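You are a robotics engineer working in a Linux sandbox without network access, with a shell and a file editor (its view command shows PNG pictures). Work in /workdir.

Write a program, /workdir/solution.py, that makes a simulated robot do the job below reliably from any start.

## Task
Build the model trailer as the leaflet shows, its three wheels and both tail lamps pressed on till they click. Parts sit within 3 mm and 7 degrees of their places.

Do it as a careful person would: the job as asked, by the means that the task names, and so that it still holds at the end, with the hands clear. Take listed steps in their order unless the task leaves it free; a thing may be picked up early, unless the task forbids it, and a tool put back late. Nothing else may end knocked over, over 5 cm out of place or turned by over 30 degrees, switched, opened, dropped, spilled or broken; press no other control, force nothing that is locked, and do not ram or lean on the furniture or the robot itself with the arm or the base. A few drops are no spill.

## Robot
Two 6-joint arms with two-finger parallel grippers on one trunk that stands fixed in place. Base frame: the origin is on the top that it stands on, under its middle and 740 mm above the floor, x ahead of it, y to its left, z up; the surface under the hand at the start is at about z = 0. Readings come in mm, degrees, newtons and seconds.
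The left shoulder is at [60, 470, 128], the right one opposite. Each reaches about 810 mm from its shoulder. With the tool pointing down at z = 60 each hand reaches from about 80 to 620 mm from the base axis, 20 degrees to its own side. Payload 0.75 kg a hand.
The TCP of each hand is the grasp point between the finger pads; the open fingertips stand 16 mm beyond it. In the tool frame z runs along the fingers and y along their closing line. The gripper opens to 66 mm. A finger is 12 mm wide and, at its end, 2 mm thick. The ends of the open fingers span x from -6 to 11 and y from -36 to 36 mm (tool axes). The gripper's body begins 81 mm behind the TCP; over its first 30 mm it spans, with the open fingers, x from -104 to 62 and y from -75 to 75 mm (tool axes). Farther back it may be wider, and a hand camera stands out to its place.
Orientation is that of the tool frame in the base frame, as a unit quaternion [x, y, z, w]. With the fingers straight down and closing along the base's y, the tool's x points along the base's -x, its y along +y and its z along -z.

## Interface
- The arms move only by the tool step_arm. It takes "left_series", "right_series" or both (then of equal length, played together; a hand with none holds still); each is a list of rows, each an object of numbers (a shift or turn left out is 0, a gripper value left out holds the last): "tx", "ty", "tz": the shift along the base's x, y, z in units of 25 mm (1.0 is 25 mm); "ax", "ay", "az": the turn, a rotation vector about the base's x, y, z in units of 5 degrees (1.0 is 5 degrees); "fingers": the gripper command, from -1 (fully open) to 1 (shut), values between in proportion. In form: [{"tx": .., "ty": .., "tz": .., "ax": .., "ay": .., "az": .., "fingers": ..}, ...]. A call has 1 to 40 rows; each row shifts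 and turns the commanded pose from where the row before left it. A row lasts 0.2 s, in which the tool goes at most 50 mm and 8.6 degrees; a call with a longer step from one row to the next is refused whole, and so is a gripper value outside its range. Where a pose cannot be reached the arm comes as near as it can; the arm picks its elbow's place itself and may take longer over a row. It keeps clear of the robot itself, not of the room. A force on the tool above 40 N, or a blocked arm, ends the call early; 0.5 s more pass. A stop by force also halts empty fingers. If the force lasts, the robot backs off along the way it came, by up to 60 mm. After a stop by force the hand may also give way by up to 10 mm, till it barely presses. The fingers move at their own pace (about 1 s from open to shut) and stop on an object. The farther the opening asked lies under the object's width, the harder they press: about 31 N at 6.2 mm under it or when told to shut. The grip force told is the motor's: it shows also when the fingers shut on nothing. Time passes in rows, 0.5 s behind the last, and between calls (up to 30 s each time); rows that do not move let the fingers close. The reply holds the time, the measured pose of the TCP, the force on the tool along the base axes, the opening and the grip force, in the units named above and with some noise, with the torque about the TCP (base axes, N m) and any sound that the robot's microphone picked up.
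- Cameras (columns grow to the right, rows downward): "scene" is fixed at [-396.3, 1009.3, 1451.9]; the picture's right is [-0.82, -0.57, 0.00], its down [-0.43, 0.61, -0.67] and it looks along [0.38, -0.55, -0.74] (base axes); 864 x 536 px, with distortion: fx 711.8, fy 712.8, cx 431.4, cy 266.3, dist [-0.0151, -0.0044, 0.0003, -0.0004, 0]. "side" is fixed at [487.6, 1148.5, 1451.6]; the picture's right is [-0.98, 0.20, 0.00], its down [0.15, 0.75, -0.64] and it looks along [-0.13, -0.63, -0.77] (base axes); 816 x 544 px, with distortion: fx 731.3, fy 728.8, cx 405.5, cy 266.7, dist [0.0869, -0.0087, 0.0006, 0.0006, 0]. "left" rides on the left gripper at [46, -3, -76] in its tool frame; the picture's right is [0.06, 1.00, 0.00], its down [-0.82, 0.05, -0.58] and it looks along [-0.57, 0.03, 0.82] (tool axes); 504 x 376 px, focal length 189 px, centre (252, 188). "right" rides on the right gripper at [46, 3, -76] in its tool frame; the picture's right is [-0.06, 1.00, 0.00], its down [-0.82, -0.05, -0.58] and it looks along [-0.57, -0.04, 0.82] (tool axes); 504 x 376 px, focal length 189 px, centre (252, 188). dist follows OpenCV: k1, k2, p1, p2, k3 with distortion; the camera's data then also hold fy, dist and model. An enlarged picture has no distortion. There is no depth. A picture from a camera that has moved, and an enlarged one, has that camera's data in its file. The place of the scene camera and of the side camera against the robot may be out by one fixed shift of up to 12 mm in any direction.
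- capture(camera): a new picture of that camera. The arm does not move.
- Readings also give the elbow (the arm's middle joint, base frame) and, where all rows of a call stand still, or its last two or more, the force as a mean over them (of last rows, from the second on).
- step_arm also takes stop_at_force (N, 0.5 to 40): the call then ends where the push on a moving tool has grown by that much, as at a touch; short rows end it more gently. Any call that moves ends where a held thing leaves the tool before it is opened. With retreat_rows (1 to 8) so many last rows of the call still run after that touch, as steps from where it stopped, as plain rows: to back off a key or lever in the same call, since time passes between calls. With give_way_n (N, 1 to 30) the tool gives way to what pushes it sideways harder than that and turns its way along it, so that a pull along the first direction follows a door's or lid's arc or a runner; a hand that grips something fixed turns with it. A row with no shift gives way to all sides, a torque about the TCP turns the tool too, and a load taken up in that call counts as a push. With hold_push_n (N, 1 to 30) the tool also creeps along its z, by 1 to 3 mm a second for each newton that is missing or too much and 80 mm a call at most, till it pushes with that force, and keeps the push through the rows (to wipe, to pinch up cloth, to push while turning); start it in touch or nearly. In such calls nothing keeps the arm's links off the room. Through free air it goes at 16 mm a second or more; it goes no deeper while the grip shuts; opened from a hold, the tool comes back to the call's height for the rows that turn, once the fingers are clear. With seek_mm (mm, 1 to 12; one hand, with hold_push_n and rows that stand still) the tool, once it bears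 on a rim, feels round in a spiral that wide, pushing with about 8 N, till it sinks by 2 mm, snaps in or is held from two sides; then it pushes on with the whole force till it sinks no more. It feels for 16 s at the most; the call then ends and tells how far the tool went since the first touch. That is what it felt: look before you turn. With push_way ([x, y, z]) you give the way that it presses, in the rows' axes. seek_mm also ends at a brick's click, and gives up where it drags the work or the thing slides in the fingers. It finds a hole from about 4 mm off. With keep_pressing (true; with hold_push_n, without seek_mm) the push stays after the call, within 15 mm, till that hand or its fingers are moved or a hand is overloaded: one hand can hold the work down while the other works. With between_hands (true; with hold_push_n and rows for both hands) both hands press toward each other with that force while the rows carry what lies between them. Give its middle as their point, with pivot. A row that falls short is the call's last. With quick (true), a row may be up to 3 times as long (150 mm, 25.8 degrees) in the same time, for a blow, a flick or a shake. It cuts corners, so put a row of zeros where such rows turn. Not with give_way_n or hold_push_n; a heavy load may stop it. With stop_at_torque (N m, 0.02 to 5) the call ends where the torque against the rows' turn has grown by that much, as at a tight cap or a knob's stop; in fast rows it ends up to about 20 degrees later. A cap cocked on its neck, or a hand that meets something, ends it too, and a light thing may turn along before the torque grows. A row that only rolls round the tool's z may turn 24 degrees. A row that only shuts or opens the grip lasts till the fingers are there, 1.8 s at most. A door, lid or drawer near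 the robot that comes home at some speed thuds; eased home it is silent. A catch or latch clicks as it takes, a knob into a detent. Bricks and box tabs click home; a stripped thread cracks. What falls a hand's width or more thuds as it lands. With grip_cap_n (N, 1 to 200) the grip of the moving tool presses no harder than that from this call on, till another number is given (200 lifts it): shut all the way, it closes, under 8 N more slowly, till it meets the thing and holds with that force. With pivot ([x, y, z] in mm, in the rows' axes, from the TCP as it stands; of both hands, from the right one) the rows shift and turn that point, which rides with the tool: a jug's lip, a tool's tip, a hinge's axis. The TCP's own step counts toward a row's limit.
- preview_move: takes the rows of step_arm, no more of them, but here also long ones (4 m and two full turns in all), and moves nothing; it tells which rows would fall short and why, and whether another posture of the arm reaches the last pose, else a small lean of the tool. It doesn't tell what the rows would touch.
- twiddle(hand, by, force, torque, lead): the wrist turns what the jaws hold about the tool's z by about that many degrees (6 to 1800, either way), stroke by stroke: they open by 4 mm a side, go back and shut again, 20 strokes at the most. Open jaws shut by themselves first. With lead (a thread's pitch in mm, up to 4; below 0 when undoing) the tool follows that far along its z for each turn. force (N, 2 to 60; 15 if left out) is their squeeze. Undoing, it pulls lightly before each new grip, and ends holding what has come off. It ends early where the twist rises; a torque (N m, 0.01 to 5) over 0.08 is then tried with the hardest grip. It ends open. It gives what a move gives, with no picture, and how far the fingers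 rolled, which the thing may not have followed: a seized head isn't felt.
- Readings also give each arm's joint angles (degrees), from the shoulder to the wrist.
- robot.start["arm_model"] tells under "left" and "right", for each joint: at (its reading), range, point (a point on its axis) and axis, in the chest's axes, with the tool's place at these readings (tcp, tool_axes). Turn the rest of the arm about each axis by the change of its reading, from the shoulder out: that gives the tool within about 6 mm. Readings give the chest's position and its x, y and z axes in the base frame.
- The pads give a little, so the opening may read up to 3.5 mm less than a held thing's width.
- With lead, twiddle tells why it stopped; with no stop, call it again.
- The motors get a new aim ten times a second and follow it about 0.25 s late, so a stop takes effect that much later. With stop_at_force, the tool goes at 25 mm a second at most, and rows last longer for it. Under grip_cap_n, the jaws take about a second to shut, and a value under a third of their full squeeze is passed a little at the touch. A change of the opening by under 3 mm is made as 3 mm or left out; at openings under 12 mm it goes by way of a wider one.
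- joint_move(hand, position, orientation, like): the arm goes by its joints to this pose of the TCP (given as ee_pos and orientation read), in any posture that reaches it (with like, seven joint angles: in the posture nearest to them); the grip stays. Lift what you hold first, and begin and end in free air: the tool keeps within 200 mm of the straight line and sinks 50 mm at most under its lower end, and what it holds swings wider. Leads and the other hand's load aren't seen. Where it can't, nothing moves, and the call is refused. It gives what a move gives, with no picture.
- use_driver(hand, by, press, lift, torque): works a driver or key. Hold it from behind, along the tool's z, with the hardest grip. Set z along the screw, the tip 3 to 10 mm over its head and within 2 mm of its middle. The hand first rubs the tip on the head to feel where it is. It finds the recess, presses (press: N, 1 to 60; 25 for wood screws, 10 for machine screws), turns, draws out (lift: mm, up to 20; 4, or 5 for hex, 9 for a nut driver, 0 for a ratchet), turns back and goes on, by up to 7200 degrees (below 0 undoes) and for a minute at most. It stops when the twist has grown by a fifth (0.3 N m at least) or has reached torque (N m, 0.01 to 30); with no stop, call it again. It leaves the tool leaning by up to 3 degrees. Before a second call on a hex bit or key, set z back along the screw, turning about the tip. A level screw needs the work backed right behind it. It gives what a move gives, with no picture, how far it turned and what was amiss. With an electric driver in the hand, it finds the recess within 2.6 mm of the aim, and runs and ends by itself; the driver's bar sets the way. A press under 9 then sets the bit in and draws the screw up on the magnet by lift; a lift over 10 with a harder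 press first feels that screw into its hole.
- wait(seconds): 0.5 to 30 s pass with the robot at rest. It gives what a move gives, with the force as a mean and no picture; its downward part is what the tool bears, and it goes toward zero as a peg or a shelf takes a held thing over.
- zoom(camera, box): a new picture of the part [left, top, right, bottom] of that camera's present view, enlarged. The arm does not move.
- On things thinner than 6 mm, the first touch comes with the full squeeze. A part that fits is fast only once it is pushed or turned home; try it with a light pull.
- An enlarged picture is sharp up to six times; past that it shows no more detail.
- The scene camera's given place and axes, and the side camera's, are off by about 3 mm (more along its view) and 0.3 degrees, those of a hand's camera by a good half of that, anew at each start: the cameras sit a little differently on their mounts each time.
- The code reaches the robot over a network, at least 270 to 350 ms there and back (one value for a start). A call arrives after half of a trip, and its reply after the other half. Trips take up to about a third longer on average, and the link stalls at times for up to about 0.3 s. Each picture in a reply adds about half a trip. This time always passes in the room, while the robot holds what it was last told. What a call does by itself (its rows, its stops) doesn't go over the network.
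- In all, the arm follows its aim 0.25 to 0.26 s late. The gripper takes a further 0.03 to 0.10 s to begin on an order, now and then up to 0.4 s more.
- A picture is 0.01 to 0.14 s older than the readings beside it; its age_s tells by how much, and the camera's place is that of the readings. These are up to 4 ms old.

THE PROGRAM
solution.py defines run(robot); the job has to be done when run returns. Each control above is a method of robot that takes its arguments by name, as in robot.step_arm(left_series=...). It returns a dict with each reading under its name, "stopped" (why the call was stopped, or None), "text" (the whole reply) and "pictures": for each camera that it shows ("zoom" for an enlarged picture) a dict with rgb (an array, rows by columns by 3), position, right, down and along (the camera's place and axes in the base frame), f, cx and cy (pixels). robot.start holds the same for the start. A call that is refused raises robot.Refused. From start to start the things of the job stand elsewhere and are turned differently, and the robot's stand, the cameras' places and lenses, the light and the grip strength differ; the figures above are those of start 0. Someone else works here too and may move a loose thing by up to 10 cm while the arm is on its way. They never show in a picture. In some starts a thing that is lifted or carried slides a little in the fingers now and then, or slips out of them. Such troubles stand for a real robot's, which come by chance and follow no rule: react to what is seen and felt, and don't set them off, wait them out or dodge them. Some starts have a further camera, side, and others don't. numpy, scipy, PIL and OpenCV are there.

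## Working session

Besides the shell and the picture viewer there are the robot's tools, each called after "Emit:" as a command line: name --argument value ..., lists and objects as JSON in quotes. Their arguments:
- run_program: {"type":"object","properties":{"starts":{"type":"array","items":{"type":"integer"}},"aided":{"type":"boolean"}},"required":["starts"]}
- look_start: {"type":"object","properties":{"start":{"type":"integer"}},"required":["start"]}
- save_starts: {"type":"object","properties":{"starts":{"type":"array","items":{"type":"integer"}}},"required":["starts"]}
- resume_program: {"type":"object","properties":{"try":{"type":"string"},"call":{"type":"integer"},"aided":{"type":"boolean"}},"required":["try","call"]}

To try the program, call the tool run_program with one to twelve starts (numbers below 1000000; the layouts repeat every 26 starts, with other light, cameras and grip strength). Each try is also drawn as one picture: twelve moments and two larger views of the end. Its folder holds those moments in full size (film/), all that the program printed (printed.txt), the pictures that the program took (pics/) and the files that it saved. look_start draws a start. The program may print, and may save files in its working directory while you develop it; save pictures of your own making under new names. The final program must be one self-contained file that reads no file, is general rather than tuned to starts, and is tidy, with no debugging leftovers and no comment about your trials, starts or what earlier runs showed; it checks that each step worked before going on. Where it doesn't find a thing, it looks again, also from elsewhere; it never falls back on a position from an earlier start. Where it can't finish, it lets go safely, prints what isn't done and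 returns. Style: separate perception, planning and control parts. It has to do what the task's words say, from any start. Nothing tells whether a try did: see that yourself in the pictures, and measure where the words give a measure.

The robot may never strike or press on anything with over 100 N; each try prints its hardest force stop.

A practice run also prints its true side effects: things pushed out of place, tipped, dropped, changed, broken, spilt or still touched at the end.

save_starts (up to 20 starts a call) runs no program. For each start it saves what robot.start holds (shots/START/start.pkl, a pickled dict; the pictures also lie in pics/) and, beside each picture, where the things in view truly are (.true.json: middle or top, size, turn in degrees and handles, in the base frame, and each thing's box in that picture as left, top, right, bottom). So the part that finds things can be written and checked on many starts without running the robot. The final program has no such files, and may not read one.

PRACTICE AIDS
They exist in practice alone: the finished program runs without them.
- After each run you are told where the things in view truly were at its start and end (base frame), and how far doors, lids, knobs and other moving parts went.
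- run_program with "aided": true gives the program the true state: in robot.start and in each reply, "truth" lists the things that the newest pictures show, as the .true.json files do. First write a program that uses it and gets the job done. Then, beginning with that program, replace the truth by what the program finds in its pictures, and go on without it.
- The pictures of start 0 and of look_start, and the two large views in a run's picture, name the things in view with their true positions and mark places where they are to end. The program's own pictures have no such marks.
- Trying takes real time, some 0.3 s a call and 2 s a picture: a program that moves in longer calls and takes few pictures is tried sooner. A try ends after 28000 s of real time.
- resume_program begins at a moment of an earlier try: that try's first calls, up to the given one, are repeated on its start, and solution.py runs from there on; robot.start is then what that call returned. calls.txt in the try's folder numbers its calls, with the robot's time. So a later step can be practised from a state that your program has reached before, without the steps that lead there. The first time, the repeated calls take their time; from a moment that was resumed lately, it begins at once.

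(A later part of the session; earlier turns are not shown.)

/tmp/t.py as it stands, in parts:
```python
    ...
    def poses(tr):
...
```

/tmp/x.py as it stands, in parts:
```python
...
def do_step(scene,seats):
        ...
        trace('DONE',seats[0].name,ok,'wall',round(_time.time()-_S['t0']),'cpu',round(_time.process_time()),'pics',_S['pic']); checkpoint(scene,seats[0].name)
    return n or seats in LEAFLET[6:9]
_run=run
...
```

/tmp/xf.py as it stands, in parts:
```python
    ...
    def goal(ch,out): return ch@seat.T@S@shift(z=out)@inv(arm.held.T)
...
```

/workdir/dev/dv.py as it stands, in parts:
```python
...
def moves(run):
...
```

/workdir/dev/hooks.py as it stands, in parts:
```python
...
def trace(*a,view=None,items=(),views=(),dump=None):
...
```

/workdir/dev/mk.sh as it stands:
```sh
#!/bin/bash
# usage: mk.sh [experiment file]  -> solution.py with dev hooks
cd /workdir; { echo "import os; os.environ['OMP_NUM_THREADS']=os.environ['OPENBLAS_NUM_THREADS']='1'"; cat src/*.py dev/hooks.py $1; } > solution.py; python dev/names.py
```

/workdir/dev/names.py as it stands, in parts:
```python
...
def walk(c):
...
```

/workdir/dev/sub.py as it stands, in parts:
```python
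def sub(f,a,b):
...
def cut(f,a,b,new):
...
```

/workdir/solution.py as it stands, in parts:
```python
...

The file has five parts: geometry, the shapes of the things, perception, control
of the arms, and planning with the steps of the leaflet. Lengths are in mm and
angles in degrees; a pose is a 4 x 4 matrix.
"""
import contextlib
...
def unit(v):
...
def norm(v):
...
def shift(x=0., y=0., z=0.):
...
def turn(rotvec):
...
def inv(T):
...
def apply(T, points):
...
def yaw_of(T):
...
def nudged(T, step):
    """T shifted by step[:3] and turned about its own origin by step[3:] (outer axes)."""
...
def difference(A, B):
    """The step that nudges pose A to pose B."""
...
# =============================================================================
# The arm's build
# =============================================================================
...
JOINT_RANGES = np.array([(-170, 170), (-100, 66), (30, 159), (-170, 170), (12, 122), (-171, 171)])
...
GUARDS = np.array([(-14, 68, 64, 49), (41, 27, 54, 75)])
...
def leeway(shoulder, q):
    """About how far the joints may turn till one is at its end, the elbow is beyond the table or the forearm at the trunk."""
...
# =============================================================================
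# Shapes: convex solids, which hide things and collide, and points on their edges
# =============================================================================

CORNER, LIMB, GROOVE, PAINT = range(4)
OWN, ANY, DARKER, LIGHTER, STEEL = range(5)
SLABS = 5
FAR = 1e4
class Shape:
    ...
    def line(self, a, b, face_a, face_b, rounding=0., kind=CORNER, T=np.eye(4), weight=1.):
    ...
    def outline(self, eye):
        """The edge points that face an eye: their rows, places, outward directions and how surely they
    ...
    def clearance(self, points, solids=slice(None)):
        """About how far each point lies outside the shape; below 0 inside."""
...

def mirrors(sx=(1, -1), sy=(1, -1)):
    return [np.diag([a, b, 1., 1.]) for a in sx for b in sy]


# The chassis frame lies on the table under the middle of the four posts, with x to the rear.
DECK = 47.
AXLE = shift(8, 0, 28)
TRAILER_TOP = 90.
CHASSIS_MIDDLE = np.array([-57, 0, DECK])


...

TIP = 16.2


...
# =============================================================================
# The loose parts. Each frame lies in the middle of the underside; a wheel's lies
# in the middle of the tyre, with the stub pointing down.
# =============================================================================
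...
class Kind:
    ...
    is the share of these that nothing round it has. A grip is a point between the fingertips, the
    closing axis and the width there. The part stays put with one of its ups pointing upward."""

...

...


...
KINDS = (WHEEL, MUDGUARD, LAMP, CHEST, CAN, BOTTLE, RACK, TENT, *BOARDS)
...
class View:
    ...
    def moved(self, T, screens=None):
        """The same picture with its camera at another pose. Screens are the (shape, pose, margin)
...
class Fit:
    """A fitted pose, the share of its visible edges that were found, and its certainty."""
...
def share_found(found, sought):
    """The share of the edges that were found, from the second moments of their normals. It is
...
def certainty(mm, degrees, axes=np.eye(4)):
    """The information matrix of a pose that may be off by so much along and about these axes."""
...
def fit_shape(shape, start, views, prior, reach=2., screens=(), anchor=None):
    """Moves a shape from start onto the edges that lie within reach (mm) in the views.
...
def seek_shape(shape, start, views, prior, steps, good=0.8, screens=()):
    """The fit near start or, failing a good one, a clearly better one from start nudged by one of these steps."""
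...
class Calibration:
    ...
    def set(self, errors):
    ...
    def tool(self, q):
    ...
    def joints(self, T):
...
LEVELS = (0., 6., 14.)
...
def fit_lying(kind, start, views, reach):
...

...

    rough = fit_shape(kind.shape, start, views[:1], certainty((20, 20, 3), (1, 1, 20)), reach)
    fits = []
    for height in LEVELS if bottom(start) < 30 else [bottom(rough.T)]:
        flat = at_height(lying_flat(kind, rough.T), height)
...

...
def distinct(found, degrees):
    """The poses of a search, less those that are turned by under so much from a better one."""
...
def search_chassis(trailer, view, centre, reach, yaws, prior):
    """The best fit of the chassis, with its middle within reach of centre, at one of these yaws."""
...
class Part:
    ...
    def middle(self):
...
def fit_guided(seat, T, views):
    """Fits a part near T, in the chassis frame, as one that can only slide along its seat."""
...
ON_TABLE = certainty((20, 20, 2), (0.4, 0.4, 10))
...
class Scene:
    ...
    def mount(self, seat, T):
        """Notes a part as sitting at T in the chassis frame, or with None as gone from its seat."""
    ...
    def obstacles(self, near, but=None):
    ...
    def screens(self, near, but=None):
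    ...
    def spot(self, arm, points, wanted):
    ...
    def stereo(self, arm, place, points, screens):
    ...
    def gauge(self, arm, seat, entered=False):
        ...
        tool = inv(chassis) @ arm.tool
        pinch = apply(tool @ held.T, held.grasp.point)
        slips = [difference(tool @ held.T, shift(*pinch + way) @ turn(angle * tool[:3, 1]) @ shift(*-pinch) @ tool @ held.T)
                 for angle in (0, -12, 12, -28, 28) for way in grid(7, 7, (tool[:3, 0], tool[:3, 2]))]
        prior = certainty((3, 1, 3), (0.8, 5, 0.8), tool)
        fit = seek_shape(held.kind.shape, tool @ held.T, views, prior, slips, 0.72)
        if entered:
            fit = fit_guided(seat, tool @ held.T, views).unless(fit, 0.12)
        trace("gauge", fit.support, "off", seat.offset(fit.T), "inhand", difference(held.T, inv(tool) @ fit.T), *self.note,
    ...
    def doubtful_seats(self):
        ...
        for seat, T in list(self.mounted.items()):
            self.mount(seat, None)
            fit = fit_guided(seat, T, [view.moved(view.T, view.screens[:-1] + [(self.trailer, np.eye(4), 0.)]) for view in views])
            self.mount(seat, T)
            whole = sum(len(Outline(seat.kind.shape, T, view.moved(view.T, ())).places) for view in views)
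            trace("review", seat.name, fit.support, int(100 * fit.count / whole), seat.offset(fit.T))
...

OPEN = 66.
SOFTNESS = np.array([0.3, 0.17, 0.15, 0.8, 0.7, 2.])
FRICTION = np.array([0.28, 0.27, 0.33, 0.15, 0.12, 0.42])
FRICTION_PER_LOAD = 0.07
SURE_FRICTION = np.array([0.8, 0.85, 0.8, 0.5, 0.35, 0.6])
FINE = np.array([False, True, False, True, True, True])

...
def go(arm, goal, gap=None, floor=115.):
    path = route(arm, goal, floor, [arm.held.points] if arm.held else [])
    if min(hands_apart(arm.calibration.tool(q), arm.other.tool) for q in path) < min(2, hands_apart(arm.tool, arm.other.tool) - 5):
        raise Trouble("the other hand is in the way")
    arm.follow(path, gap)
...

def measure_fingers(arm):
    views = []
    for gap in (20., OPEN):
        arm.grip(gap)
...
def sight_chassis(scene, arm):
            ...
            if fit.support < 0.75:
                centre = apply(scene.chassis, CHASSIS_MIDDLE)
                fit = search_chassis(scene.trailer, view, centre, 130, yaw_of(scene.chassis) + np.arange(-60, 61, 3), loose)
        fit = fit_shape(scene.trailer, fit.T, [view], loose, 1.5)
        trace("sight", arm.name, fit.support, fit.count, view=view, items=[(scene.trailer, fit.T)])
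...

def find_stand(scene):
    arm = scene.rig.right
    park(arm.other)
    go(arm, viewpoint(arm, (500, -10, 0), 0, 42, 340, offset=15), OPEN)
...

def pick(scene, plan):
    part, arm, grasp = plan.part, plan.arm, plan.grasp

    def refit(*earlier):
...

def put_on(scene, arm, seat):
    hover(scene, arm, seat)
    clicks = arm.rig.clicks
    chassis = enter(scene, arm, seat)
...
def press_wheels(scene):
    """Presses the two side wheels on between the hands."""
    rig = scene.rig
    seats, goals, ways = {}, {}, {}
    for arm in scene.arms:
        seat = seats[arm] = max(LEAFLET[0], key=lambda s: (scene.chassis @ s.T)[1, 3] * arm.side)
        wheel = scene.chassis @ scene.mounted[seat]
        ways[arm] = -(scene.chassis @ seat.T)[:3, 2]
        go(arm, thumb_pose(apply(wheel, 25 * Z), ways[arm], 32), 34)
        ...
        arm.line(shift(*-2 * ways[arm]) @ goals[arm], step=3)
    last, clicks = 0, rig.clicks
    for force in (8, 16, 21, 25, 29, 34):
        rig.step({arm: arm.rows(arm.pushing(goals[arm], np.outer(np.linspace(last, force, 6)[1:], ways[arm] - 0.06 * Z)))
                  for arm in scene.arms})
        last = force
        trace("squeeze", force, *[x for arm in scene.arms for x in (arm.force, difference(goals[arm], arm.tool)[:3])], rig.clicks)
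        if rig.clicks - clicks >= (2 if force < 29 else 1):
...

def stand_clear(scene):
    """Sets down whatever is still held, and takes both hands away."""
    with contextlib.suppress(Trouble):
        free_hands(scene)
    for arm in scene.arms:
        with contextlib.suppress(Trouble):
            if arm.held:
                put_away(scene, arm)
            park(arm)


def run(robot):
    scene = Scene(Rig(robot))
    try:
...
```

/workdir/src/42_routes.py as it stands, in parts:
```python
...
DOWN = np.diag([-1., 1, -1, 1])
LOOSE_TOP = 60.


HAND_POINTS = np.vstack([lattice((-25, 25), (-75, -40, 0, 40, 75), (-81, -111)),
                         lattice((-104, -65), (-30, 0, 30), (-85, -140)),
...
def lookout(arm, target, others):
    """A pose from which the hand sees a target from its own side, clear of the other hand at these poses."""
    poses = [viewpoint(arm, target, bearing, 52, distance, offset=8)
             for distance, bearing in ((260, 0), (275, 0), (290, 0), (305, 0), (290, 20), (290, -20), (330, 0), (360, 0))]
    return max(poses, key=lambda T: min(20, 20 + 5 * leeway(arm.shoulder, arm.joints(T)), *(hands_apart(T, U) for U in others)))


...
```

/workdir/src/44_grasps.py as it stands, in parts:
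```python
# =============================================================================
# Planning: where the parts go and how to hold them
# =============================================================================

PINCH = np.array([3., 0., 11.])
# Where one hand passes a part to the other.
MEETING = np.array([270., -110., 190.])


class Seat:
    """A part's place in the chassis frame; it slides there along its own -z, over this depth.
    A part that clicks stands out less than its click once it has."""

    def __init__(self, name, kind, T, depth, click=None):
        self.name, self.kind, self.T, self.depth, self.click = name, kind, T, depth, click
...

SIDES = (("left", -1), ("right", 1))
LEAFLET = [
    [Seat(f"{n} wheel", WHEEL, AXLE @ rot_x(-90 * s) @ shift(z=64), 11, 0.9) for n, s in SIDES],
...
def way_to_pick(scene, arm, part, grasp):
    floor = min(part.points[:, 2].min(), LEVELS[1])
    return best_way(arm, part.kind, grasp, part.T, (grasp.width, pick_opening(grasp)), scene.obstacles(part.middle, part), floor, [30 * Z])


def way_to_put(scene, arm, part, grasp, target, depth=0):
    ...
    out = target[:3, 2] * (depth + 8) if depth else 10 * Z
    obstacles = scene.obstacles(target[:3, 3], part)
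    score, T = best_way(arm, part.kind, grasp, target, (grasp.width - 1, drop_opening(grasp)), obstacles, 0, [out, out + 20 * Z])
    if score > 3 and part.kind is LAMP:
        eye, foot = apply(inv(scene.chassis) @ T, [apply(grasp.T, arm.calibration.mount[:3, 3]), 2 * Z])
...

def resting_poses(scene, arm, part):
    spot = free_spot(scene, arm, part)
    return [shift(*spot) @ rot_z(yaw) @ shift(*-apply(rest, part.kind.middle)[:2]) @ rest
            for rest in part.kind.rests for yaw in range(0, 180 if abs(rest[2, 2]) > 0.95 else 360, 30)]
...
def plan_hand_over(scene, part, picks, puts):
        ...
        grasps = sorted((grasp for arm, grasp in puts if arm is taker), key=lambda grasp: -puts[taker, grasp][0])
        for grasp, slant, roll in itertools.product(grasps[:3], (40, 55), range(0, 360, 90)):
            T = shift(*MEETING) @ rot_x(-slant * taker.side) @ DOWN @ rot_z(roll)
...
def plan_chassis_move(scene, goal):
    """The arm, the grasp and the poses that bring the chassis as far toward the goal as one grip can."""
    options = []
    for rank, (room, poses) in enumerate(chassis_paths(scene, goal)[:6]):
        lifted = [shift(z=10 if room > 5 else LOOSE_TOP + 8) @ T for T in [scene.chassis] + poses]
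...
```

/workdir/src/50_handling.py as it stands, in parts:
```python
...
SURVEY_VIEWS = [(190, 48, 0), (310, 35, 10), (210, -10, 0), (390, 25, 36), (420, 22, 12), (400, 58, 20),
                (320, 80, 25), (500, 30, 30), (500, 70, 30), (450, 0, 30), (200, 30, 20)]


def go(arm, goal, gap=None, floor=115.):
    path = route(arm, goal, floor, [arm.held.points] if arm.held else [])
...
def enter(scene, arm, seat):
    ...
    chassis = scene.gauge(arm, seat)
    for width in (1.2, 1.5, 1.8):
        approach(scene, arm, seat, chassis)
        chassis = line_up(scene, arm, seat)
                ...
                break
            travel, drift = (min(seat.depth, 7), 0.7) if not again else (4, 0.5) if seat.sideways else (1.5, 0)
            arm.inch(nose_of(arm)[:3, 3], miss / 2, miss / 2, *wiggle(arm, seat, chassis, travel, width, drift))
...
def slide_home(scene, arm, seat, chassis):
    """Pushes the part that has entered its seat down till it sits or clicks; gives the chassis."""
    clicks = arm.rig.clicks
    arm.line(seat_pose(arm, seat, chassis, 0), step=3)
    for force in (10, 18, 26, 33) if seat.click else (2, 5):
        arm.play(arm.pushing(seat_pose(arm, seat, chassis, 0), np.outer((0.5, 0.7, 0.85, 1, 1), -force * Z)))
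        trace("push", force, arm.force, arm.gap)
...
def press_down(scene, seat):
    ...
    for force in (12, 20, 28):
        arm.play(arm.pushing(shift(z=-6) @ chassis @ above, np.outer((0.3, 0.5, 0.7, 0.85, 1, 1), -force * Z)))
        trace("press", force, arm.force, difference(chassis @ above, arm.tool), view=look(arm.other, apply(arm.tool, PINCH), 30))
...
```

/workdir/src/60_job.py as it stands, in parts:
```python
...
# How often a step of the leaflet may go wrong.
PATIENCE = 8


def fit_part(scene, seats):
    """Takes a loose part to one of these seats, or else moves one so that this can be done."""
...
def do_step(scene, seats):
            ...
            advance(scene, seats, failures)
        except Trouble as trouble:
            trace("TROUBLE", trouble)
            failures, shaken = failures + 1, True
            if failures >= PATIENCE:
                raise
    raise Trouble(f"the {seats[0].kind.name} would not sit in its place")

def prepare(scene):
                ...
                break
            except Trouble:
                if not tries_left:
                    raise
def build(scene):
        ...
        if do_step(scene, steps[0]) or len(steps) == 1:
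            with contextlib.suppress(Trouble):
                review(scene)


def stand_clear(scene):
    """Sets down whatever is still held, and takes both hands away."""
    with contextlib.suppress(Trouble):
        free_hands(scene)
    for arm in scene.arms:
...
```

```bash
cd /workdir; cat dev/sub.py; cat dev/names.py; cp -r src /tmp/src_028; cat > /tmp/e1.py <<'E'
exec(open('/workdir/dev/sub.py').read())
sub('50','''    for width in (1.2, 1.5, 1.8):
''','''    for width, first_drift in ((1.2, 0.7), (1.5, 0.35), (1.8, 0.)):
''')
sub('50','''(min(seat.depth, 7), 0.7) if not again''','''(min(seat.depth, 7), first_drift) if not again''')
sub('50','''    """Pushes the part that has entered its seat down till it sits or clicks; gives the chassis."""
''','''    """Pushes the part that has entered its seat down till it sits or clicks; gives the chassis.
    Each push eases off at its end, since a click between two calls would go unheard."""
''')
sub('50','''np.outer((0.5, 0.7, 0.85, 1, 1), -force * Z)''','''np.outer(PUSH, -force * Z)''')
sub('50','''np.outer((0.3, 0.5, 0.7, 0.85, 1, 1), -force * Z)''','''np.outer((0.3, *PUSH), -force * Z)''')
sub('50','''(450, 0, 30), (200, 30, 20)]
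''','''(450, 0, 30), (200, 30, 20)]
# The shares of its force that a push has, row by row.
PUSH = (0.5, 0.7, 0.85, 1, 1, 1, 1, 0.7)
''')
sub('60','''PATIENCE = 8
''','''PATIENCE = 8
# A picture that shows nothing useful may also leave a fit or a plan without numbers to work on.
FAULTS = (Trouble, ValueError, IndexError, cv2.error)
''')
sub('60','''        except Trouble as trouble:
            trace("TROUBLE", trouble)
            failures, shaken = failures + 1, True
            if failures >= PATIENCE:
                raise
''','''        except FAULTS as trouble:
            trace("TROUBLE", trouble, "" if isinstance(trouble, Trouble) else _tb.format_exc())
            failures, shaken = failures + 1, True
            if failures >= PATIENCE:
                raise
            print(f"Trying again: {trouble}.")
''')
sub('60','''            except Trouble:
                if not tries_left:''','''            except FAULTS:
                if not tries_left:''')
sub('60','''            with contextlib.suppress(Trouble):
                review(scene)''','''            with contextlib.suppress(*FAULTS):
                review(scene)''')
sub('60','''    with contextlib.suppress(Trouble):
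        free_hands(scene)
    for arm in scene.arms:
        with contextlib.suppress(Trouble):
            if arm.held:
                put_away(scene, arm)
            park(arm)
''','''    with contextlib.suppress(*FAULTS):
        free_hands(scene)
    for arm in scene.arms * 2:
        with contextlib.suppress(*FAULTS):
            if arm.held:
                put_away(scene, arm)
            park(arm)
''')
sub('60','''    except Trouble as trouble:
        print(f"Giving up''','''    except FAULTS as trouble:
        print(f"Giving up''')
E
python /tmp/e1.py; git -C /workdir status 2>/dev/null | head -3; cat src/*.py | grep -v "^ *trace(" | awk 'length>120 {print length": "$0}' | cut -c1-170
```

```text
def sub(f,a,b):
    import glob; f=glob.glob(f'/workdir/src/{f}*')[0] if '/' not in f else f
    s=open(f).read(); assert s.count(a)>=1,(f,a); assert s.count(a)==1,('many',f,a); open(f,'w').write(s.replace(a,b,1))
def cut(f,a,b,new):
    import glob; f=glob.glob(f'/workdir/src/{f}*')[0] if '/' not in f else f
    s=open(f).read(); i=s.index(a); j=s.index(b,i+1) if b else len(s); open(f,'w').write(s[:i]+new+s[j:])
import dis,builtins,types,sys
sys.path.insert(0,'/workdir'); import solution as S
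def walk(c):
    for i in dis.get_instructions(c):
        if i.opname=='LOAD_GLOBAL' and not hasattr(S,i.argval) and not hasattr(builtins,i.argval): print('UNDEFINED',i.argval,'in',c.co_name)
    for k in c.co_consts:
        if isinstance(k,types.CodeType): walk(k)
walk(compile(open('/workdir/solution.py').read(),'s','exec'))
126:     """About how far the joints may turn till one is at its end, the elbow is beyond the table or the forearm at the trunk."""
130:     return min((q - JOINT_RANGES[:, 0]).min(), (JOINT_RANGES[:, 1] - q).min(), (555 - abs(y)) / 5, (x + 80) / 5, (trunk - 45) / 2)
126:     return (np.hypot(np.hypot(x - GUARDS[:, 0], abs(y) - GUARDS[:, 1]), np.maximum(z - GUARDS[:, 2], 0)) - GUARDS[:, 3]).min()
133:             s.line((18, -7.5, face * 10.1), (18, 7.5, face * 10.1), unit((1, 0, 4 * face)), unit((-1, 0, 4 * face)), T=T, weight=0.5)
127:             [((0, 0, 10.5), Y, 18), ((1.5, 0, 10.5), Y, 18), ((2.8, 0, 10.5), Y, 18), ((2.8, 0, 5), Y, 18), ((0, 0, 8), X, 12),
128:              ((0, 4, 9), X, 12), ((6.5, 0, 9), Y, 18, 2), ((8, 0, 9), Y, 18, 4), ((0, 9, 9), X, 12, 2), ((0, 11, 9), X, 12, 4)],
131: RACK = Kind("roof rack", rack_shape(), ((-180, 180), (0, 0.2), (40, 300)), [((0, 0, 5), X, 10), ((0, 0, 6), X, 10)], telltale=None)
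125:             self.masks[colour] = np.all([(lo <= v) & (v <= hi) for v, (lo, hi) in zip(values, colour)], 0).astype(np.float32)
121:         result = Fit(T, share_found(*tally) / shape.clarity, sum(len(o.places) for o in outlines), information, outlines)
140:         best = max(best, fit_shape(shape, nudged(start, np.pad(step, (0, 6 - len(step)))), views, prior, 6, screens), key=lambda f: f.score)
127:     mask = cv2.morphologyEx(view.mask(kind.shape.telltale or kind.shape.colour).astype(np.uint8) & free, cv2.MORPH_CLOSE, None)
121:         fit = fit_shape(kind.shape, flat, views, certainty((20, 20, 0.4 if len(views) == 1 else 3), (0.1, 0.1, 20)), 2.5)
126:     rough = [fit_shape(kind.shape, T, [view], certainty((20, 20, 4), (2, 2, 20)), 5) for T in distinct(found, 2.5 * step)[:6]]
130:     return all(trust[end].sum() > 0.45 * end.sum() + 1 for end in (outline.places[:, 0] > length, outline.places[:, 0] < -length))
121:     return max((fit_shape(trailer, T, [view], prior, 6) for _, T in found), key=lambda f: f.score, default=Fit(poses[0]))
121:         parts = [(p.kind.shape, p.T) for p in self.loose if p is not but and norm(p.middle - near) < 130 + p.kind.radius]
122:                 found = search_chassis(self.trailer, view, centre, reach, yaw + np.arange(-swing, swing + 1, 3), ON_TABLE)
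133:             return [(p.kind.shape, p.T, 0.5) for p in self.loose] + [(self.trailer, self.chassis, 0.), (arm.rig.room, np.eye(4), 0.)]
122:             for place, lie in (blob_places if kind.shape.telltale else outline_places)(kind, view, free) if count else ():
121:         """Adds a part that has fallen near this point, maybe on the trailer or aslant, if this arm's camera shows it."""
132:         alike = [(s.kind.shape, self.chassis @ T, 0.5) for s, T in self.mounted.items() if s.kind.shape.colour == kind.shape.colour]
121:         return points[:, 2].min() > -15 and np.mean(self.trailer.clearance(apply(inv(self.chassis), points)) < 1.5) < 0.7
200:         self.note = (np.array([by_other.support, by_own.support]), "moved", difference(arm.other.outlook @ self.chassis, by_other.T)[[0, 1, 5]], "cams", difference(b
124:         slips = [difference(tool @ held.T, shift(*pinch + way) @ turn(angle * tool[:3, 1]) @ shift(*-pinch) @ tool @ held.T)
130:             fit = fit_guided(seat, T, [view.moved(view.T, view.screens[:-1] + [(self.trailer, np.eye(4), 0.)]) for view in views])
126:             views, _ = self.stereo(arm, T[:3, 3], apply(self.chassis @ T, seat.kind.points), [(shape, self.chassis @ T, 1.5)])
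122:              for distance, bearing in ((260, 0), (275, 0), (290, 0), (305, 0), (290, 20), (290, -20), (330, 0), (360, 0))]
128:     return max(poses, key=lambda T: min(20, 20 + 5 * leeway(arm.shoulder, arm.joints(T)), *(hands_apart(T, U) for U in others)))
123:     [Seat(f"{n} end board", SHORT_BOARD, shift(75 * s, 0, DECK) @ rot_z(90), 32) for n, s in (("front", -1), ("rear", 1))],
129: GRASPS = {kind: [grasp for grasp in grasps_at(kind.grips, np.arange(-180, 180, 7.5)) if is_handy(kind, grasp)] for kind in KINDS}
125:     return (12 + min(margin, 3) + 0.1 * min(margin, 8) - strain) * 0.6 ** sum(norm(difference(T, U)) < 20 for U in arm.stops)
139:     return best_way(arm, part.kind, grasp, part.T, (grasp.width, pick_opening(grasp)), scene.obstacles(part.middle, part), floor, [30 * Z])
129:     score, T = best_way(arm, part.kind, grasp, target, (grasp.width - 1, drop_opening(grasp)), obstacles, 0, [out, out + 20 * Z])
121:     room = np.min([cdist(cells[:, :2], clutter(scene, part)[:, :2]).min(1), scene.rig.room.clearance(cells + 5 * Z) - 30,
130:     return cells[np.argmax(np.minimum(room, part.kind.radius + 40) - 0.05 * np.abs(stretch - 360) - np.maximum(stretch - 520, 0))]
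122:         stations, rests = [(0, ways) for ways in ends], [all_ways(way_to_put, scene, part, T, holds=holds) for T in spots]
129:                 offers[sequel] = all_ways(way_to_offer, scene, part, sequel, holds=[(taker.other, g) for g in GRASPS[part.kind]])
125:     return seat.kind.shape.clearance(apply(inv(seat.target(scene.chassis)), np.vstack([part.points, part.middle]))).min() < 1
125:             plan = plan_relay(scene, part, picks[part], [puts[seat]]) or plan_hand_over(scene, part, picks[part], puts[seat])
124:     """Ways for the chassis, best first, each with its room among the loose parts: to a pivot, round it, and to the goal."""
124:     start, points = scene.chassis, np.vstack([(FAR, 0, 0)] + [p.points[::3] for p in scene.loose if abs(p.middle[1]) < 300])
155:             score = ease(arm, scene.chassis @ grasp.T, (grasp.width + 4, pick_opening(grasp)), [(scene.trailer, shift(z=-3) @ scene.chassis)], 0, [45 * Z])
131:     if min(hands_apart(arm.calibration.tool(q), arm.other.tool) for q in path) < min(2, hands_apart(arm.tool, arm.other.tool) - 5):
124:                 fit = search_chassis(scene.trailer, view, centre, 130, yaw_of(scene.chassis) + np.arange(-60, 61, 3), loose)
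124:         arm.inch(nose_of(arm)[:3, 3], *wiggle(arm, seat, chassis, seat.offset(held_pose(arm, chassis))[2] - 2, 0.5, rows=8))
121:         rig.step({arm: arm.rows(arm.pushing(goals[arm], np.outer(np.linspace(last, force, 6)[1:], ways[arm] - 0.06 * Z)))
127:     rig.step({arm: arm.rows(arm.pushing(goals[arm], np.outer(np.linspace(last, -3, 6)[1:], ways[arm]))) for arm in scene.arms})
125:         suitable = [seat for seat in empty if seat.kind is holder.held.kind and way_to_seat(scene, holder, seat) is not None]
```

```bash
cd /workdir; cat > /tmp/e2.py <<'E'
exec(open('/workdir/dev/sub.py').read())
cut('60','def stand_clear(scene):','def run(robot):','''def stand_clear(scene):
    """Sets down whatever is still held, and takes both hands away."""
    for _ in range(3):
        with contextlib.suppress(*FAULTS):
            free_hands(scene)
            for arm in scene.arms:
                if arm.held:
                    put_away(scene, arm)
                park(arm)
            return


''')
sub('05','''    """About how far the joints may turn till one is at its end, the elbow is beyond the table or the forearm at the trunk."""
''','''    """About how far the joints may turn till one is at its end, the elbow is beyond the table
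    or the forearm is at the trunk."""
''')
sub('05','''    return min((q - JOINT_RANGES[:, 0]).min(), (JOINT_RANGES[:, 1] - q).min(), (555 - abs(y)) / 5, (x + 80) / 5, (trunk - 45) / 2)
''','''    to_ends = min((q - JOINT_RANGES[:, 0]).min(), (JOINT_RANGES[:, 1] - q).min())
    return min(to_ends, (555 - abs(y)) / 5, (x + 80) / 5, (trunk - 45) / 2)
''')
sub('05','''    return (np.hypot(np.hypot(x - GUARDS[:, 0], abs(y) - GUARDS[:, 1]), np.maximum(z - GUARDS[:, 2], 0)) - GUARDS[:, 3]).min()
''','''    aside, above = np.hypot(x - GUARDS[:, 0], abs(y) - GUARDS[:, 1]), np.maximum(z - GUARDS[:, 2], 0)
    return (np.hypot(aside, above) - GUARDS[:, 3]).min()
''')
sub('14','''            s.line((18, -7.5, face * 10.1), (18, 7.5, face * 10.1), unit((1, 0, 4 * face)), unit((-1, 0, 4 * face)), T=T, weight=0.5)
''','''            s.line((18, -7.5, face * 10.1), (18, 7.5, face * 10.1),
                   unit((1, 0, 4 * face)), unit((-1, 0, 4 * face)), T=T, weight=0.5)
''')
sub('14','''            [((0, 0, 10.5), Y, 18), ((1.5, 0, 10.5), Y, 18), ((2.8, 0, 10.5), Y, 18), ((2.8, 0, 5), Y, 18), ((0, 0, 8), X, 12),
             ((0, 4, 9), X, 12), ((6.5, 0, 9), Y, 18, 2), ((8, 0, 9), Y, 18, 4), ((0, 9, 9), X, 12, 2), ((0, 11, 9), X, 12, 4)],
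''','''            [((0, 0, 10.5), Y, 18), ((1.5, 0, 10.5), Y, 18), ((2.8, 0, 10.5), Y, 18), ((2.8, 0, 5), Y, 18),
             ((0, 0, 8), X, 12), ((0, 4, 9), X, 12),
             ((6.5, 0, 9), Y, 18, 2), ((8, 0, 9), Y, 18, 4), ((0, 9, 9), X, 12, 2), ((0, 11, 9), X, 12, 4)],
''')
sub('14','''((-180, 180), (0, 0.2), (40, 300)), [((0, 0, 5), X, 10)''','''((-180, 180), (0, 0.2), (40, 300)),
            [((0, 0, 5), X, 10)''')
sub('14','''closing axis and the width there. The part stays put with one of its ups pointing upward."""''','''closing axis, the width there and any frailty. The part stays put with one of its ups pointing
    upward, and looks the same after so many turns about z."""''')
sub('20','''            self.masks[colour] = np.all([(lo <= v) & (v <= hi) for v, (lo, hi) in zip(values, colour)], 0).astype(np.float32)
''','''            within = [(lo <= v) & (v <= hi) for v, (lo, hi) in zip(values, colour)]
            self.masks[colour] = np.all(within, 0).astype(np.float32)
''')
sub('20','''        result = Fit(T, share_found(*tally) / shape.clarity, sum(len(o.places) for o in outlines), information, outlines)
''','''        count = sum(len(o.places) for o in outlines)
        result = Fit(T, share_found(*tally) / shape.clarity, count, information, outlines)
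''')
sub('20','''        best = max(best, fit_shape(shape, nudged(start, np.pad(step, (0, 6 - len(step)))), views, prior, 6, screens), key=lambda f: f.score)
''','''        fit = fit_shape(shape, nudged(start, np.pad(step, (0, 6 - len(step)))), views, prior, 6, screens)
        best = max(best, fit, key=lambda f: f.score)
''')
sub('28','''    mask = cv2.morphologyEx(view.mask(kind.shape.telltale or kind.shape.colour).astype(np.uint8) & free, cv2.MORPH_CLOSE, None)
''','''    mask = view.mask(kind.shape.telltale or kind.shape.colour).astype(np.uint8) & free
    mask = cv2.morphologyEx(mask, cv2.MORPH_CLOSE, None)
''')
sub('28','''    fits = []
    for height in LEVELS if''','''    prior, fits = certainty((20, 20, 0.4 if len(views) == 1 else 3), (0.1, 0.1, 20)), []
    for height in LEVELS if''')
sub('28','''fit_shape(kind.shape, flat, views, certainty((20, 20, 0.4 if len(views) == 1 else 3), (0.1, 0.1, 20)), 2.5)''','''fit_shape(kind.shape, flat, views, prior, 2.5)''')
sub('28','''(2, 2, 20)), 5) for T in distinct(found, 2.5 * step)[:6]]''','''(2, 2, 20)), 5)
             for T in distinct(found, 2.5 * step)[:6]]''')
sub('28','''    return all(trust[end].sum() > 0.45 * end.sum() + 1 for end in (outline.places[:, 0] > length, outline.places[:, 0] < -length))
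''','''    ends = outline.places[:, 0] > length, outline.places[:, 0] < -length
    return all(trust[end].sum() > 0.45 * end.sum() + 1 for end in ends)
''')
sub('28','''    return max((fit_shape(trailer, T, [view], prior, 6) for _, T in found), key=lambda f: f.score, default=Fit(poses[0]))
''','''    fits = [fit_shape(trailer, T, [view], prior, 6) for _, T in found]
    return max(fits, key=lambda f: f.score, default=Fit(poses[0]))
''')
sub('30','''        parts = [(p.kind.shape, p.T) for p in self.loose if p is not but and norm(p.middle - near) < 130 + p.kind.radius]
        return parts + [(self.trailer, self.chassis)]
''','''        """The shapes and poses of the trailer and of the loose parts near a point, but for one."""
        parts = [p for p in self.loose if p is not but and norm(p.middle - near) < 130 + p.kind.radius]
        return [(p.kind.shape, p.T) for p in parts] + [(self.trailer, self.chassis)]
''')
sub('30','''                found = search_chassis(self.trailer, view, centre, reach, yaw + np.arange(-swing, swing + 1, 3), ON_TABLE)
                fit = max(fit, found, key=lambda f: f.score)
''','''                yaws = yaw + np.arange(-swing, swing + 1, 3)
                fit = max(fit, search_chassis(self.trailer, view, centre, reach, yaws, ON_TABLE), key=lambda f: f.score)
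''')
sub('30','''            return [(p.kind.shape, p.T, 0.5) for p in self.loose] + [(self.trailer, self.chassis, 0.), (arm.rig.room, np.eye(4), 0.)]
''','''            fixed = [(self.trailer, self.chassis, 0.), (arm.rig.room, np.eye(4), 0.)]
            return [(p.kind.shape, p.T, 0.5) for p in self.loose] + fixed
''')
sub('30','''            for place, lie in (blob_places if kind.shape.telltale else outline_places)(kind, view, free) if count else ():
''','''            candidates = blob_places if kind.shape.telltale else outline_places
            for place, lie in candidates(kind, view, free) if count else ():
''')
sub('30','''"""Adds a part that has fallen near this point, maybe on the trailer or aslant, if this arm's camera shows it."""''','''"""Adds a part that has fallen near this point, maybe on the trailer or aslant, if this arm sees it."""''')
sub('30','''for s, T in self.mounted.items() if s.kind.shape.colour == kind.shape.colour]''','''for s, T in self.mounted.items()
                 if s.kind.shape.colour == kind.shape.colour]''')
sub('30','''        pinch = apply(tool @ held.T, held.grasp.point)
        slips = [difference(tool @ held.T, shift(*pinch + way) @ turn(angle * tool[:3, 1]) @ shift(*-pinch) @ tool @ held.T)
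''','''        expected = tool @ held.T
        pinch = apply(expected, held.grasp.point)
        slips = [difference(expected, shift(*pinch + way) @ turn(angle * tool[:3, 1]) @ shift(*-pinch) @ expected)
''')
sub('30','''seek_shape(held.kind.shape, tool @ held.T, views''','''seek_shape(held.kind.shape, expected, views''')
sub('30','''fit_guided(seat, tool @ held.T, views)''','''fit_guided(seat, expected, views)''')
sub('30','''            fit = fit_guided(seat, T, [view.moved(view.T, view.screens[:-1] + [(self.trailer, np.eye(4), 0.)]) for view in views])
''','''            rest = [(self.trailer, np.eye(4), 0.)]
            fit = fit_guided(seat, T, [view.moved(view.T, view.screens[:-1] + rest) for view in views])
''')
sub('30','''        self.mount(seat, None)
        try:
            views, _ = self.stereo(arm, T[:3, 3], apply(self.chassis @ T, seat.kind.points), [(shape, self.chassis @ T, 1.5)])
''','''        expected = self.chassis @ T
        self.mount(seat, None)
        try:
            views, _ = self.stereo(arm, T[:3, 3], apply(expected, seat.kind.points), [(shape, expected, 1.5)])
''')
sub('42','''    poses = [viewpoint(arm, target, bearing, 52, distance, offset=8)
             for distance, bearing in ((260, 0), (275, 0), (290, 0), (305, 0), (290, 20), (290, -20), (330, 0), (360, 0))]
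    return max(poses, key=lambda T: min(20, 20 + 5 * leeway(arm.shoulder, arm.joints(T)), *(hands_apart(T, U) for U in others)))
''','''    def room(T):
        return min(20, 20 + 5 * leeway(arm.shoulder, arm.joints(T)), *(hands_apart(T, U) for U in others))

    spots = (260, 0), (275, 0), (290, 0), (305, 0), (290, 20), (290, -20), (330, 0), (360, 0)
    return max((viewpoint(arm, target, bearing, 52, distance, offset=8) for distance, bearing in spots), key=room)
''')
sub('44','''SIDES = (("left", -1), ("right", 1))
''','''SIDES, ENDS = (("left", -1), ("right", 1)), (("front", -1), ("rear", 1))
''')
sub('44','''for n, s in (("front", -1), ("rear", 1))],''','''for n, s in ENDS],''')
sub('44','''if is_handy(kind, grasp)] for kind in KINDS}''','''if is_handy(kind, grasp)]
          for kind in KINDS}''')
sub('44','''    return (12 + min(margin, 3) + 0.1 * min(margin, 8) - strain) * 0.6 ** sum(norm(difference(T, U)) < 20 for U in arm.stops)
''','''    stops_here = sum(norm(difference(T, U)) < 20 for U in arm.stops)
    return (12 + min(margin, 3) + 0.1 * min(margin, 8) - strain) * 0.6 ** stops_here
''')
sub('44','''    floor = min(part.points[:, 2].min(), LEVELS[1])
    return best_way(arm, part.kind, grasp, part.T, (grasp.width, pick_opening(grasp)), scene.obstacles(part.middle, part), floor, [30 * Z])
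''','''    """The ease of taking up a loose part, and its best pose for that."""
    gaps, floor = (grasp.width, pick_opening(grasp)), min(part.points[:, 2].min(), LEVELS[1])
    return best_way(arm, part.kind, grasp, part.T, gaps, scene.obstacles(part.middle, part), floor, [30 * Z])
''')
sub('44','''    obstacles = scene.obstacles(target[:3, 3], part)
    score, T = best_way(arm, part.kind, grasp, target, (grasp.width - 1, drop_opening(grasp)), obstacles, 0, [out, out + 20 * Z])
''','''    gaps, obstacles = (grasp.width - 1, drop_opening(grasp)), scene.obstacles(target[:3, 3], part)
    score, T = best_way(arm, part.kind, grasp, target, gaps, obstacles, 0, [out, out + 20 * Z])
''')
sub('44','''    room = np.min([cdist(cells[:, :2], clutter(scene, part)[:, :2]).min(1), scene.rig.room.clearance(cells + 5 * Z) - 30,
''','''    room = np.min([cdist(cells[:, :2], clutter(scene, part)[:, :2]).min(1),
                   scene.rig.room.clearance(cells + 5 * Z) - 30,
''')
sub('44','''    return cells[np.argmax(np.minimum(room, part.kind.radius + 40) - 0.05 * np.abs(stretch - 360) - np.maximum(stretch - 520, 0))]
''','''    strain = 0.05 * np.abs(stretch - 360) + np.maximum(stretch - 520, 0)
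    return cells[np.argmax(np.minimum(room, part.kind.radius + 40) - strain)]
''')
sub('44','''        stations, rests = [(0, ways) for ways in ends], [all_ways(way_to_put, scene, part, T, holds=holds) for T in spots]
''','''        stations = [(0, ways) for ways in ends]
        rests = [all_ways(way_to_put, scene, part, T, holds=holds) for T in spots]
''')
sub('44','''        for grasp, slant, roll in itertools.product(grasps[:3]''','''        holds = [(taker.other, grasp) for grasp in GRASPS[part.kind]]
        for grasp, slant, roll in itertools.product(grasps[:3]''')
sub('44','''holds=[(taker.other, g) for g in GRASPS[part.kind]])''','''holds=holds)''')
sub('44','''    return seat.kind.shape.clearance(apply(inv(seat.target(scene.chassis)), np.vstack([part.points, part.middle]))).min() < 1
''','''    """Whether a loose part takes up any of a seat's room."""
    points = apply(inv(seat.target(scene.chassis)), np.vstack([part.points, part.middle]))
    return seat.kind.shape.clearance(points).min() < 1
''')
sub('44','''            plan = plan_relay(scene, part, picks[part], [puts[seat]]) or plan_hand_over(scene, part, picks[part], puts[seat])
''','''            plan = (plan_relay(scene, part, picks[part], [puts[seat]])
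                    or plan_hand_over(scene, part, picks[part], puts[seat]))
''')
sub('44','''    """Ways for the chassis, best first, each with its room among the loose parts: to a pivot, round it, and to the goal."""
    start, points = scene.chassis, np.vstack([(FAR, 0, 0)] + [p.points[::3] for p in scene.loose if abs(p.middle[1]) < 300])
''','''    """Ways for the chassis to a pivot, round it and to the goal; the best first, each with its room among the parts."""
    start = scene.chassis
    points = np.vstack([(FAR, 0, 0)] + [p.points[::3] for p in scene.loose if abs(p.middle[1]) < 300])
''')
sub('44','''    options = []
    for rank, (room''','''    options, obstacles = [], [(scene.trailer, shift(z=-3) @ scene.chassis)]
    for rank, (room''')
sub('44','''(grasp.width + 4, pick_opening(grasp)), [(scene.trailer, shift(z=-3) @ scene.chassis)], 0, [45 * Z])''','''(grasp.width + 4, pick_opening(grasp)), obstacles, 0, [45 * Z])''')
sub('50','''    path = route(arm, goal, floor, [arm.held.points] if arm.held else [])
    if min(hands_apart(arm.calibration.tool(q), arm.other.tool) for q in path) < min(2, hands_apart(arm.tool, arm.other.tool) - 5):
''','''    """Takes a hand to a pose, over everything that is lower than floor."""
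    path = route(arm, goal, floor, [arm.held.points] if arm.held else [])
    closest = min(hands_apart(arm.calibration.tool(q), arm.other.tool) for q in path)
    if closest < min(2, hands_apart(arm.tool, arm.other.tool) - 5):
''')
sub('50','''                centre = apply(scene.chassis, CHASSIS_MIDDLE)
                fit = search_chassis(scene.trailer, view, centre, 130, yaw_of(scene.chassis) + np.arange(-60, 61, 3), loose)
''','''                centre, yaws = apply(scene.chassis, CHASSIS_MIDDLE), yaw_of(scene.chassis) + np.arange(-60, 61, 3)
                fit = search_chassis(scene.trailer, view, centre, 130, yaws, loose)
''')
sub('50','''        arm.inch(nose_of(arm)[:3, 3], *wiggle(arm, seat, chassis, seat.offset(held_pose(arm, chassis))[2] - 2, 0.5, rows=8))
''','''        travel = seat.offset(held_pose(arm, chassis))[2] - 2
        arm.inch(nose_of(arm)[:3, 3], *wiggle(arm, seat, chassis, travel, 0.5, rows=8))
''')
sub('50','''    """Presses the two side wheels on between the hands."""
    rig = scene.rig
''','''    """Presses the two side wheels on between the hands."""
    def squeeze(first, last, dip):
        forces = {arm: np.outer(np.linspace(first, last, 6)[1:], ways[arm] - dip * Z) for arm in scene.arms}
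        rig.step({arm: arm.rows(arm.pushing(goals[arm], forces[arm])) for arm in scene.arms})

    rig = scene.rig
''')
sub('50','''    last, clicks = 0, rig.clicks
    for force in (8, 16, 21, 25, 29, 34):
        rig.step({arm: arm.rows(arm.pushing(goals[arm], np.outer(np.linspace(last, force, 6)[1:], ways[arm] - 0.06 * Z)))
                  for arm in scene.arms})
        last = force
''','''    reached, clicks = 0, rig.clicks
    for force in (8, 16, 21, 25, 29, 34):
        squeeze(reached, force, 0.06)
        reached = force
''')
sub('50','''    rig.step({arm: arm.rows(arm.pushing(goals[arm], np.outer(np.linspace(last, -3, 6)[1:], ways[arm]))) for arm in scene.arms})
''','''    squeeze(reached, -3, 0)
''')
sub('60','''        suitable = [seat for seat in empty if seat.kind is holder.held.kind and way_to_seat(scene, holder, seat) is not None]
''','''        suitable = [s for s in empty if s.kind is holder.held.kind and way_to_seat(scene, holder, s) is not None]
''')
# comments and docstrings
sub('40','''OPEN = 66.
SOFTNESS = np.array([0.3, 0.17, 0.15, 0.8, 0.7, 2.])
FRICTION = np.array([0.28, 0.27, 0.33, 0.15, 0.12, 0.42])
FRICTION_PER_LOAD = 0.07
SURE_FRICTION = np.array([0.8, 0.85, 0.8, 0.5, 0.35, 0.6])
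FINE''','''# The degrees by which each joint gives way per N m.
SOFTNESS = np.array([0.3, 0.17, 0.15, 0.8, 0.7, 2.])
# The degrees by which each joint lags its aim, how that grows per N m, and the share of it that can be counted on.
FRICTION = np.array([0.28, 0.27, 0.33, 0.15, 0.12, 0.42])
FRICTION_PER_LOAD = 0.07
SURE_FRICTION = np.array([0.8, 0.85, 0.8, 0.5, 0.35, 0.6])
# The joints that make small moves.
FINE''')
sub('12','''TIP = 16.2
''','''# How far the fingertips stand beyond the TCP, and how wide they open.
TIP, OPEN = 16.2, 66.
''')
sub('12','''def mirrors(sx=(1, -1), sy=(1, -1)):
    return [np.diag([a, b, 1., 1.]) for a in sx for b in sy]


# The chassis frame lies on the table under the middle of the four posts, with x to the rear.
DECK = 47.
AXLE = shift(8, 0, 28)
TRAILER_TOP = 90.
CHASSIS_MIDDLE = np.array([-57, 0, DECK])
''','''# =============================================================================
# Models: the chassis, the hands and the room
# =============================================================================

# The chassis frame lies on the table under the middle of the four posts, with x to the rear.
DECK = 47.
AXLE = shift(8, 0, 28)
TRAILER_TOP = 90.
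CHASSIS_MIDDLE = np.array([-57, 0, DECK])


def mirrors(sx=(1, -1), sy=(1, -1)):
    return [np.diag([a, b, 1., 1.]) for a in sx for b in sy]
''')
sub('05',"# The arm's build","# Geometry: the arm's joints")
sub('10','''# Shapes: convex solids, which hide things and collide, and points on their edges
# =============================================================================

CORNER, LIMB, GROOVE, PAINT = range(4)
OWN''','''# Models: convex solids, which hide things and collide, and points on their edges
# =============================================================================

# The kinds of edge: where two faces meet, the outline of a round thing, a fine line, and a change of colour.
CORNER, LIMB, GROOVE, PAINT = range(4)
# The tints inside an edge.
OWN''')
sub('14','''# The loose parts. Each frame lies in the middle of the underside; a wheel's lies
# in the middle of the tyre, with the stub pointing down.''','''# Models: the loose parts. Each frame lies in the middle of the underside; a
# wheel's lies in the middle of the tyre, with the stub pointing down.''')
sub('00','''The file has five parts: geometry, the shapes of the things, perception, control
of the arms, and planning with the steps of the leaflet. Lengths are in mm and
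angles in degrees; a pose is a 4 x 4 matrix.
''','''The arms first learn their own errors by looking at the chassis, find the parts and
set the chassis where both reach it. Then, in the order of the leaflet, one hand
brings each part to its seat while both cameras measure it, wiggles it in and pushes
it home. Each part is inspected before the next is taken.

The sections: geometry, models of the things, perception, planning, control, the job.
Lengths are in mm and angles in degrees; a pose is a 4 x 4 matrix.
''')
sub('42','''LOOSE_TOP = 60.


HAND_POINTS''','''LOOSE_TOP = 60.
HAND_POINTS''')
sub('50','''def measure_fingers(arm):
''','''def measure_fingers(arm):
    """Learns where the hand's camera sits from pictures of its fingers; tells whether that worked."""
''')
sub('50','''def find_stand(scene):
''','''def find_stand(scene):
    """Finds the leaflet's stand, which bounds the room for the hands and the chassis."""
''')
sub('50','''def pick(scene, plan):
''','''def pick(scene, plan):
    """Looks at a part from two places close by, grips it and lifts it."""
''')
sub('50','''def put_on(scene, arm, seat):
''','''def put_on(scene, arm, seat):
    """Puts the held part in its seat, lets go and inspects it. A side wheel is left to be pressed on later."""
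''')
sub('44','''def resting_poses(scene, arm, part):
''','''def resting_poses(scene, arm, part):
    """The poses in which a part could rest at this arm's free spot."""
''')
E
python /tmp/e2.py && mv src/42_routes.py src/34_routes.py && mv src/44_grasps.py src/36_grasps.py
cat > dev/final.py <<'E'
import glob,re,ast,sys
out=[]
for f in sorted(glob.glob('/workdir/src/*.py')):
    s=open(f).read(); t=ast.parse(s); drop=set()
    for n in ast.walk(t):
        if isinstance(n,ast.Expr) and isinstance(n.value,ast.Call) and getattr(n.value.func,'id','')=='trace' or \
           isinstance(n,ast.Assign) and ast.unparse(n.targets[0])=='self.note':
            drop|=set(range(n.lineno,n.end_lineno+1))
    out.append('\n'.join(l for i,l in enumerate(s.split('\n'),1) if i not in drop).strip('\n'))
s='\n\n\n'.join(out)+'\n'
open(sys.argv[1] if len(sys.argv)>1 else '/workdir/solution.py','w').write(s)
t=ast.parse(s)
for i,l in enumerate(s.split('\n'),1):
    if len(l)>120 or l!=l.rstrip(): print('long',i,l[:60])
# unused locals / globals
loads={n.id for n in ast.walk(t) if isinstance(n,ast.Name) and isinstance(n.ctx,ast.Load)}
attrs={n.attr for n in ast.walk(t) if isinstance(n,ast.Attribute) and isinstance(n.ctx,ast.Load)}
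for n in ast.walk(t):
    if isinstance(n,(ast.FunctionDef,ast.ClassDef)) and n.name not in loads|attrs|{'run','__init__'}: print('unused def',n.name)
    if isinstance(n,ast.Name) and isinstance(n.ctx,ast.Store) and n.id not in loads and n.id!='_': print('unused name',n.id,n.lineno)
    if isinstance(n,ast.Attribute) and isinstance(n.ctx,ast.Store) and n.attr not in attrs: print('unused attr',n.attr,n.lineno)
    if isinstance(n,ast.FunctionDef):
        L={m.id for m in ast.walk(n) if isinstance(m,ast.Name) and isinstance(m.ctx,ast.Load)}
        for m in ast.walk(n):
            if isinstance(m,ast.Name) and isinstance(m.ctx,ast.Store) and m.id not in L and m.id!='_': print('unused local',n.name,m.id)
        for a in n.args.args:
            if a.arg not in L and a.arg!='self': print('unused arg',n.name,a.arg)
print(len(s.split('\n')),'lines')
E
python dev/final.py /tmp/final.py; grep -n "trace\|_tb\|os\.\|pickle" /tmp/final.py | head
```

```text
long 1322         return points[:, 2].min() > -15 and np.mean(self.tra
unused arg way_to_offer scene
unused name SPREAD 917
unused name JOINTS 916
unused name BASE 916
unused name TOOL 916
unused name CAMERA 916
unused attr force 1984
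2722 lines
802:    share = np.trace(found) / np.trace(sought)
803:    found, sought = (M + (0.01 * np.trace(M) + 1e-9) * np.eye(3) for M in (found, sought))
```

```bash
cd /workdir; cat > /tmp/e3.py <<'E'
exec(open('/workdir/dev/sub.py').read())
sub('30','''        return points[:, 2].min() > -15 and np.mean(self.trailer.clearance(apply(inv(self.chassis), points)) < 1.5) < 0.7
''','''        in_trailer = self.trailer.clearance(apply(inv(self.chassis), points)) < 1.5
        return points[:, 2].min() > -15 and in_trailer.mean() < 0.7
''')
sub('/workdir/dev/final.py',"=='self.note'"," in('self.note','self.force')")
E
python /tmp/e3.py; python dev/final.py /tmp/final.py | grep -v "unused name"; sed -i 's/return n or seats in LEAFLET\[6:9\]/return n/' /tmp/x.py; dev/mk.sh /tmp/x.py
```

```text
unused arg way_to_offer scene
2722 lines
```

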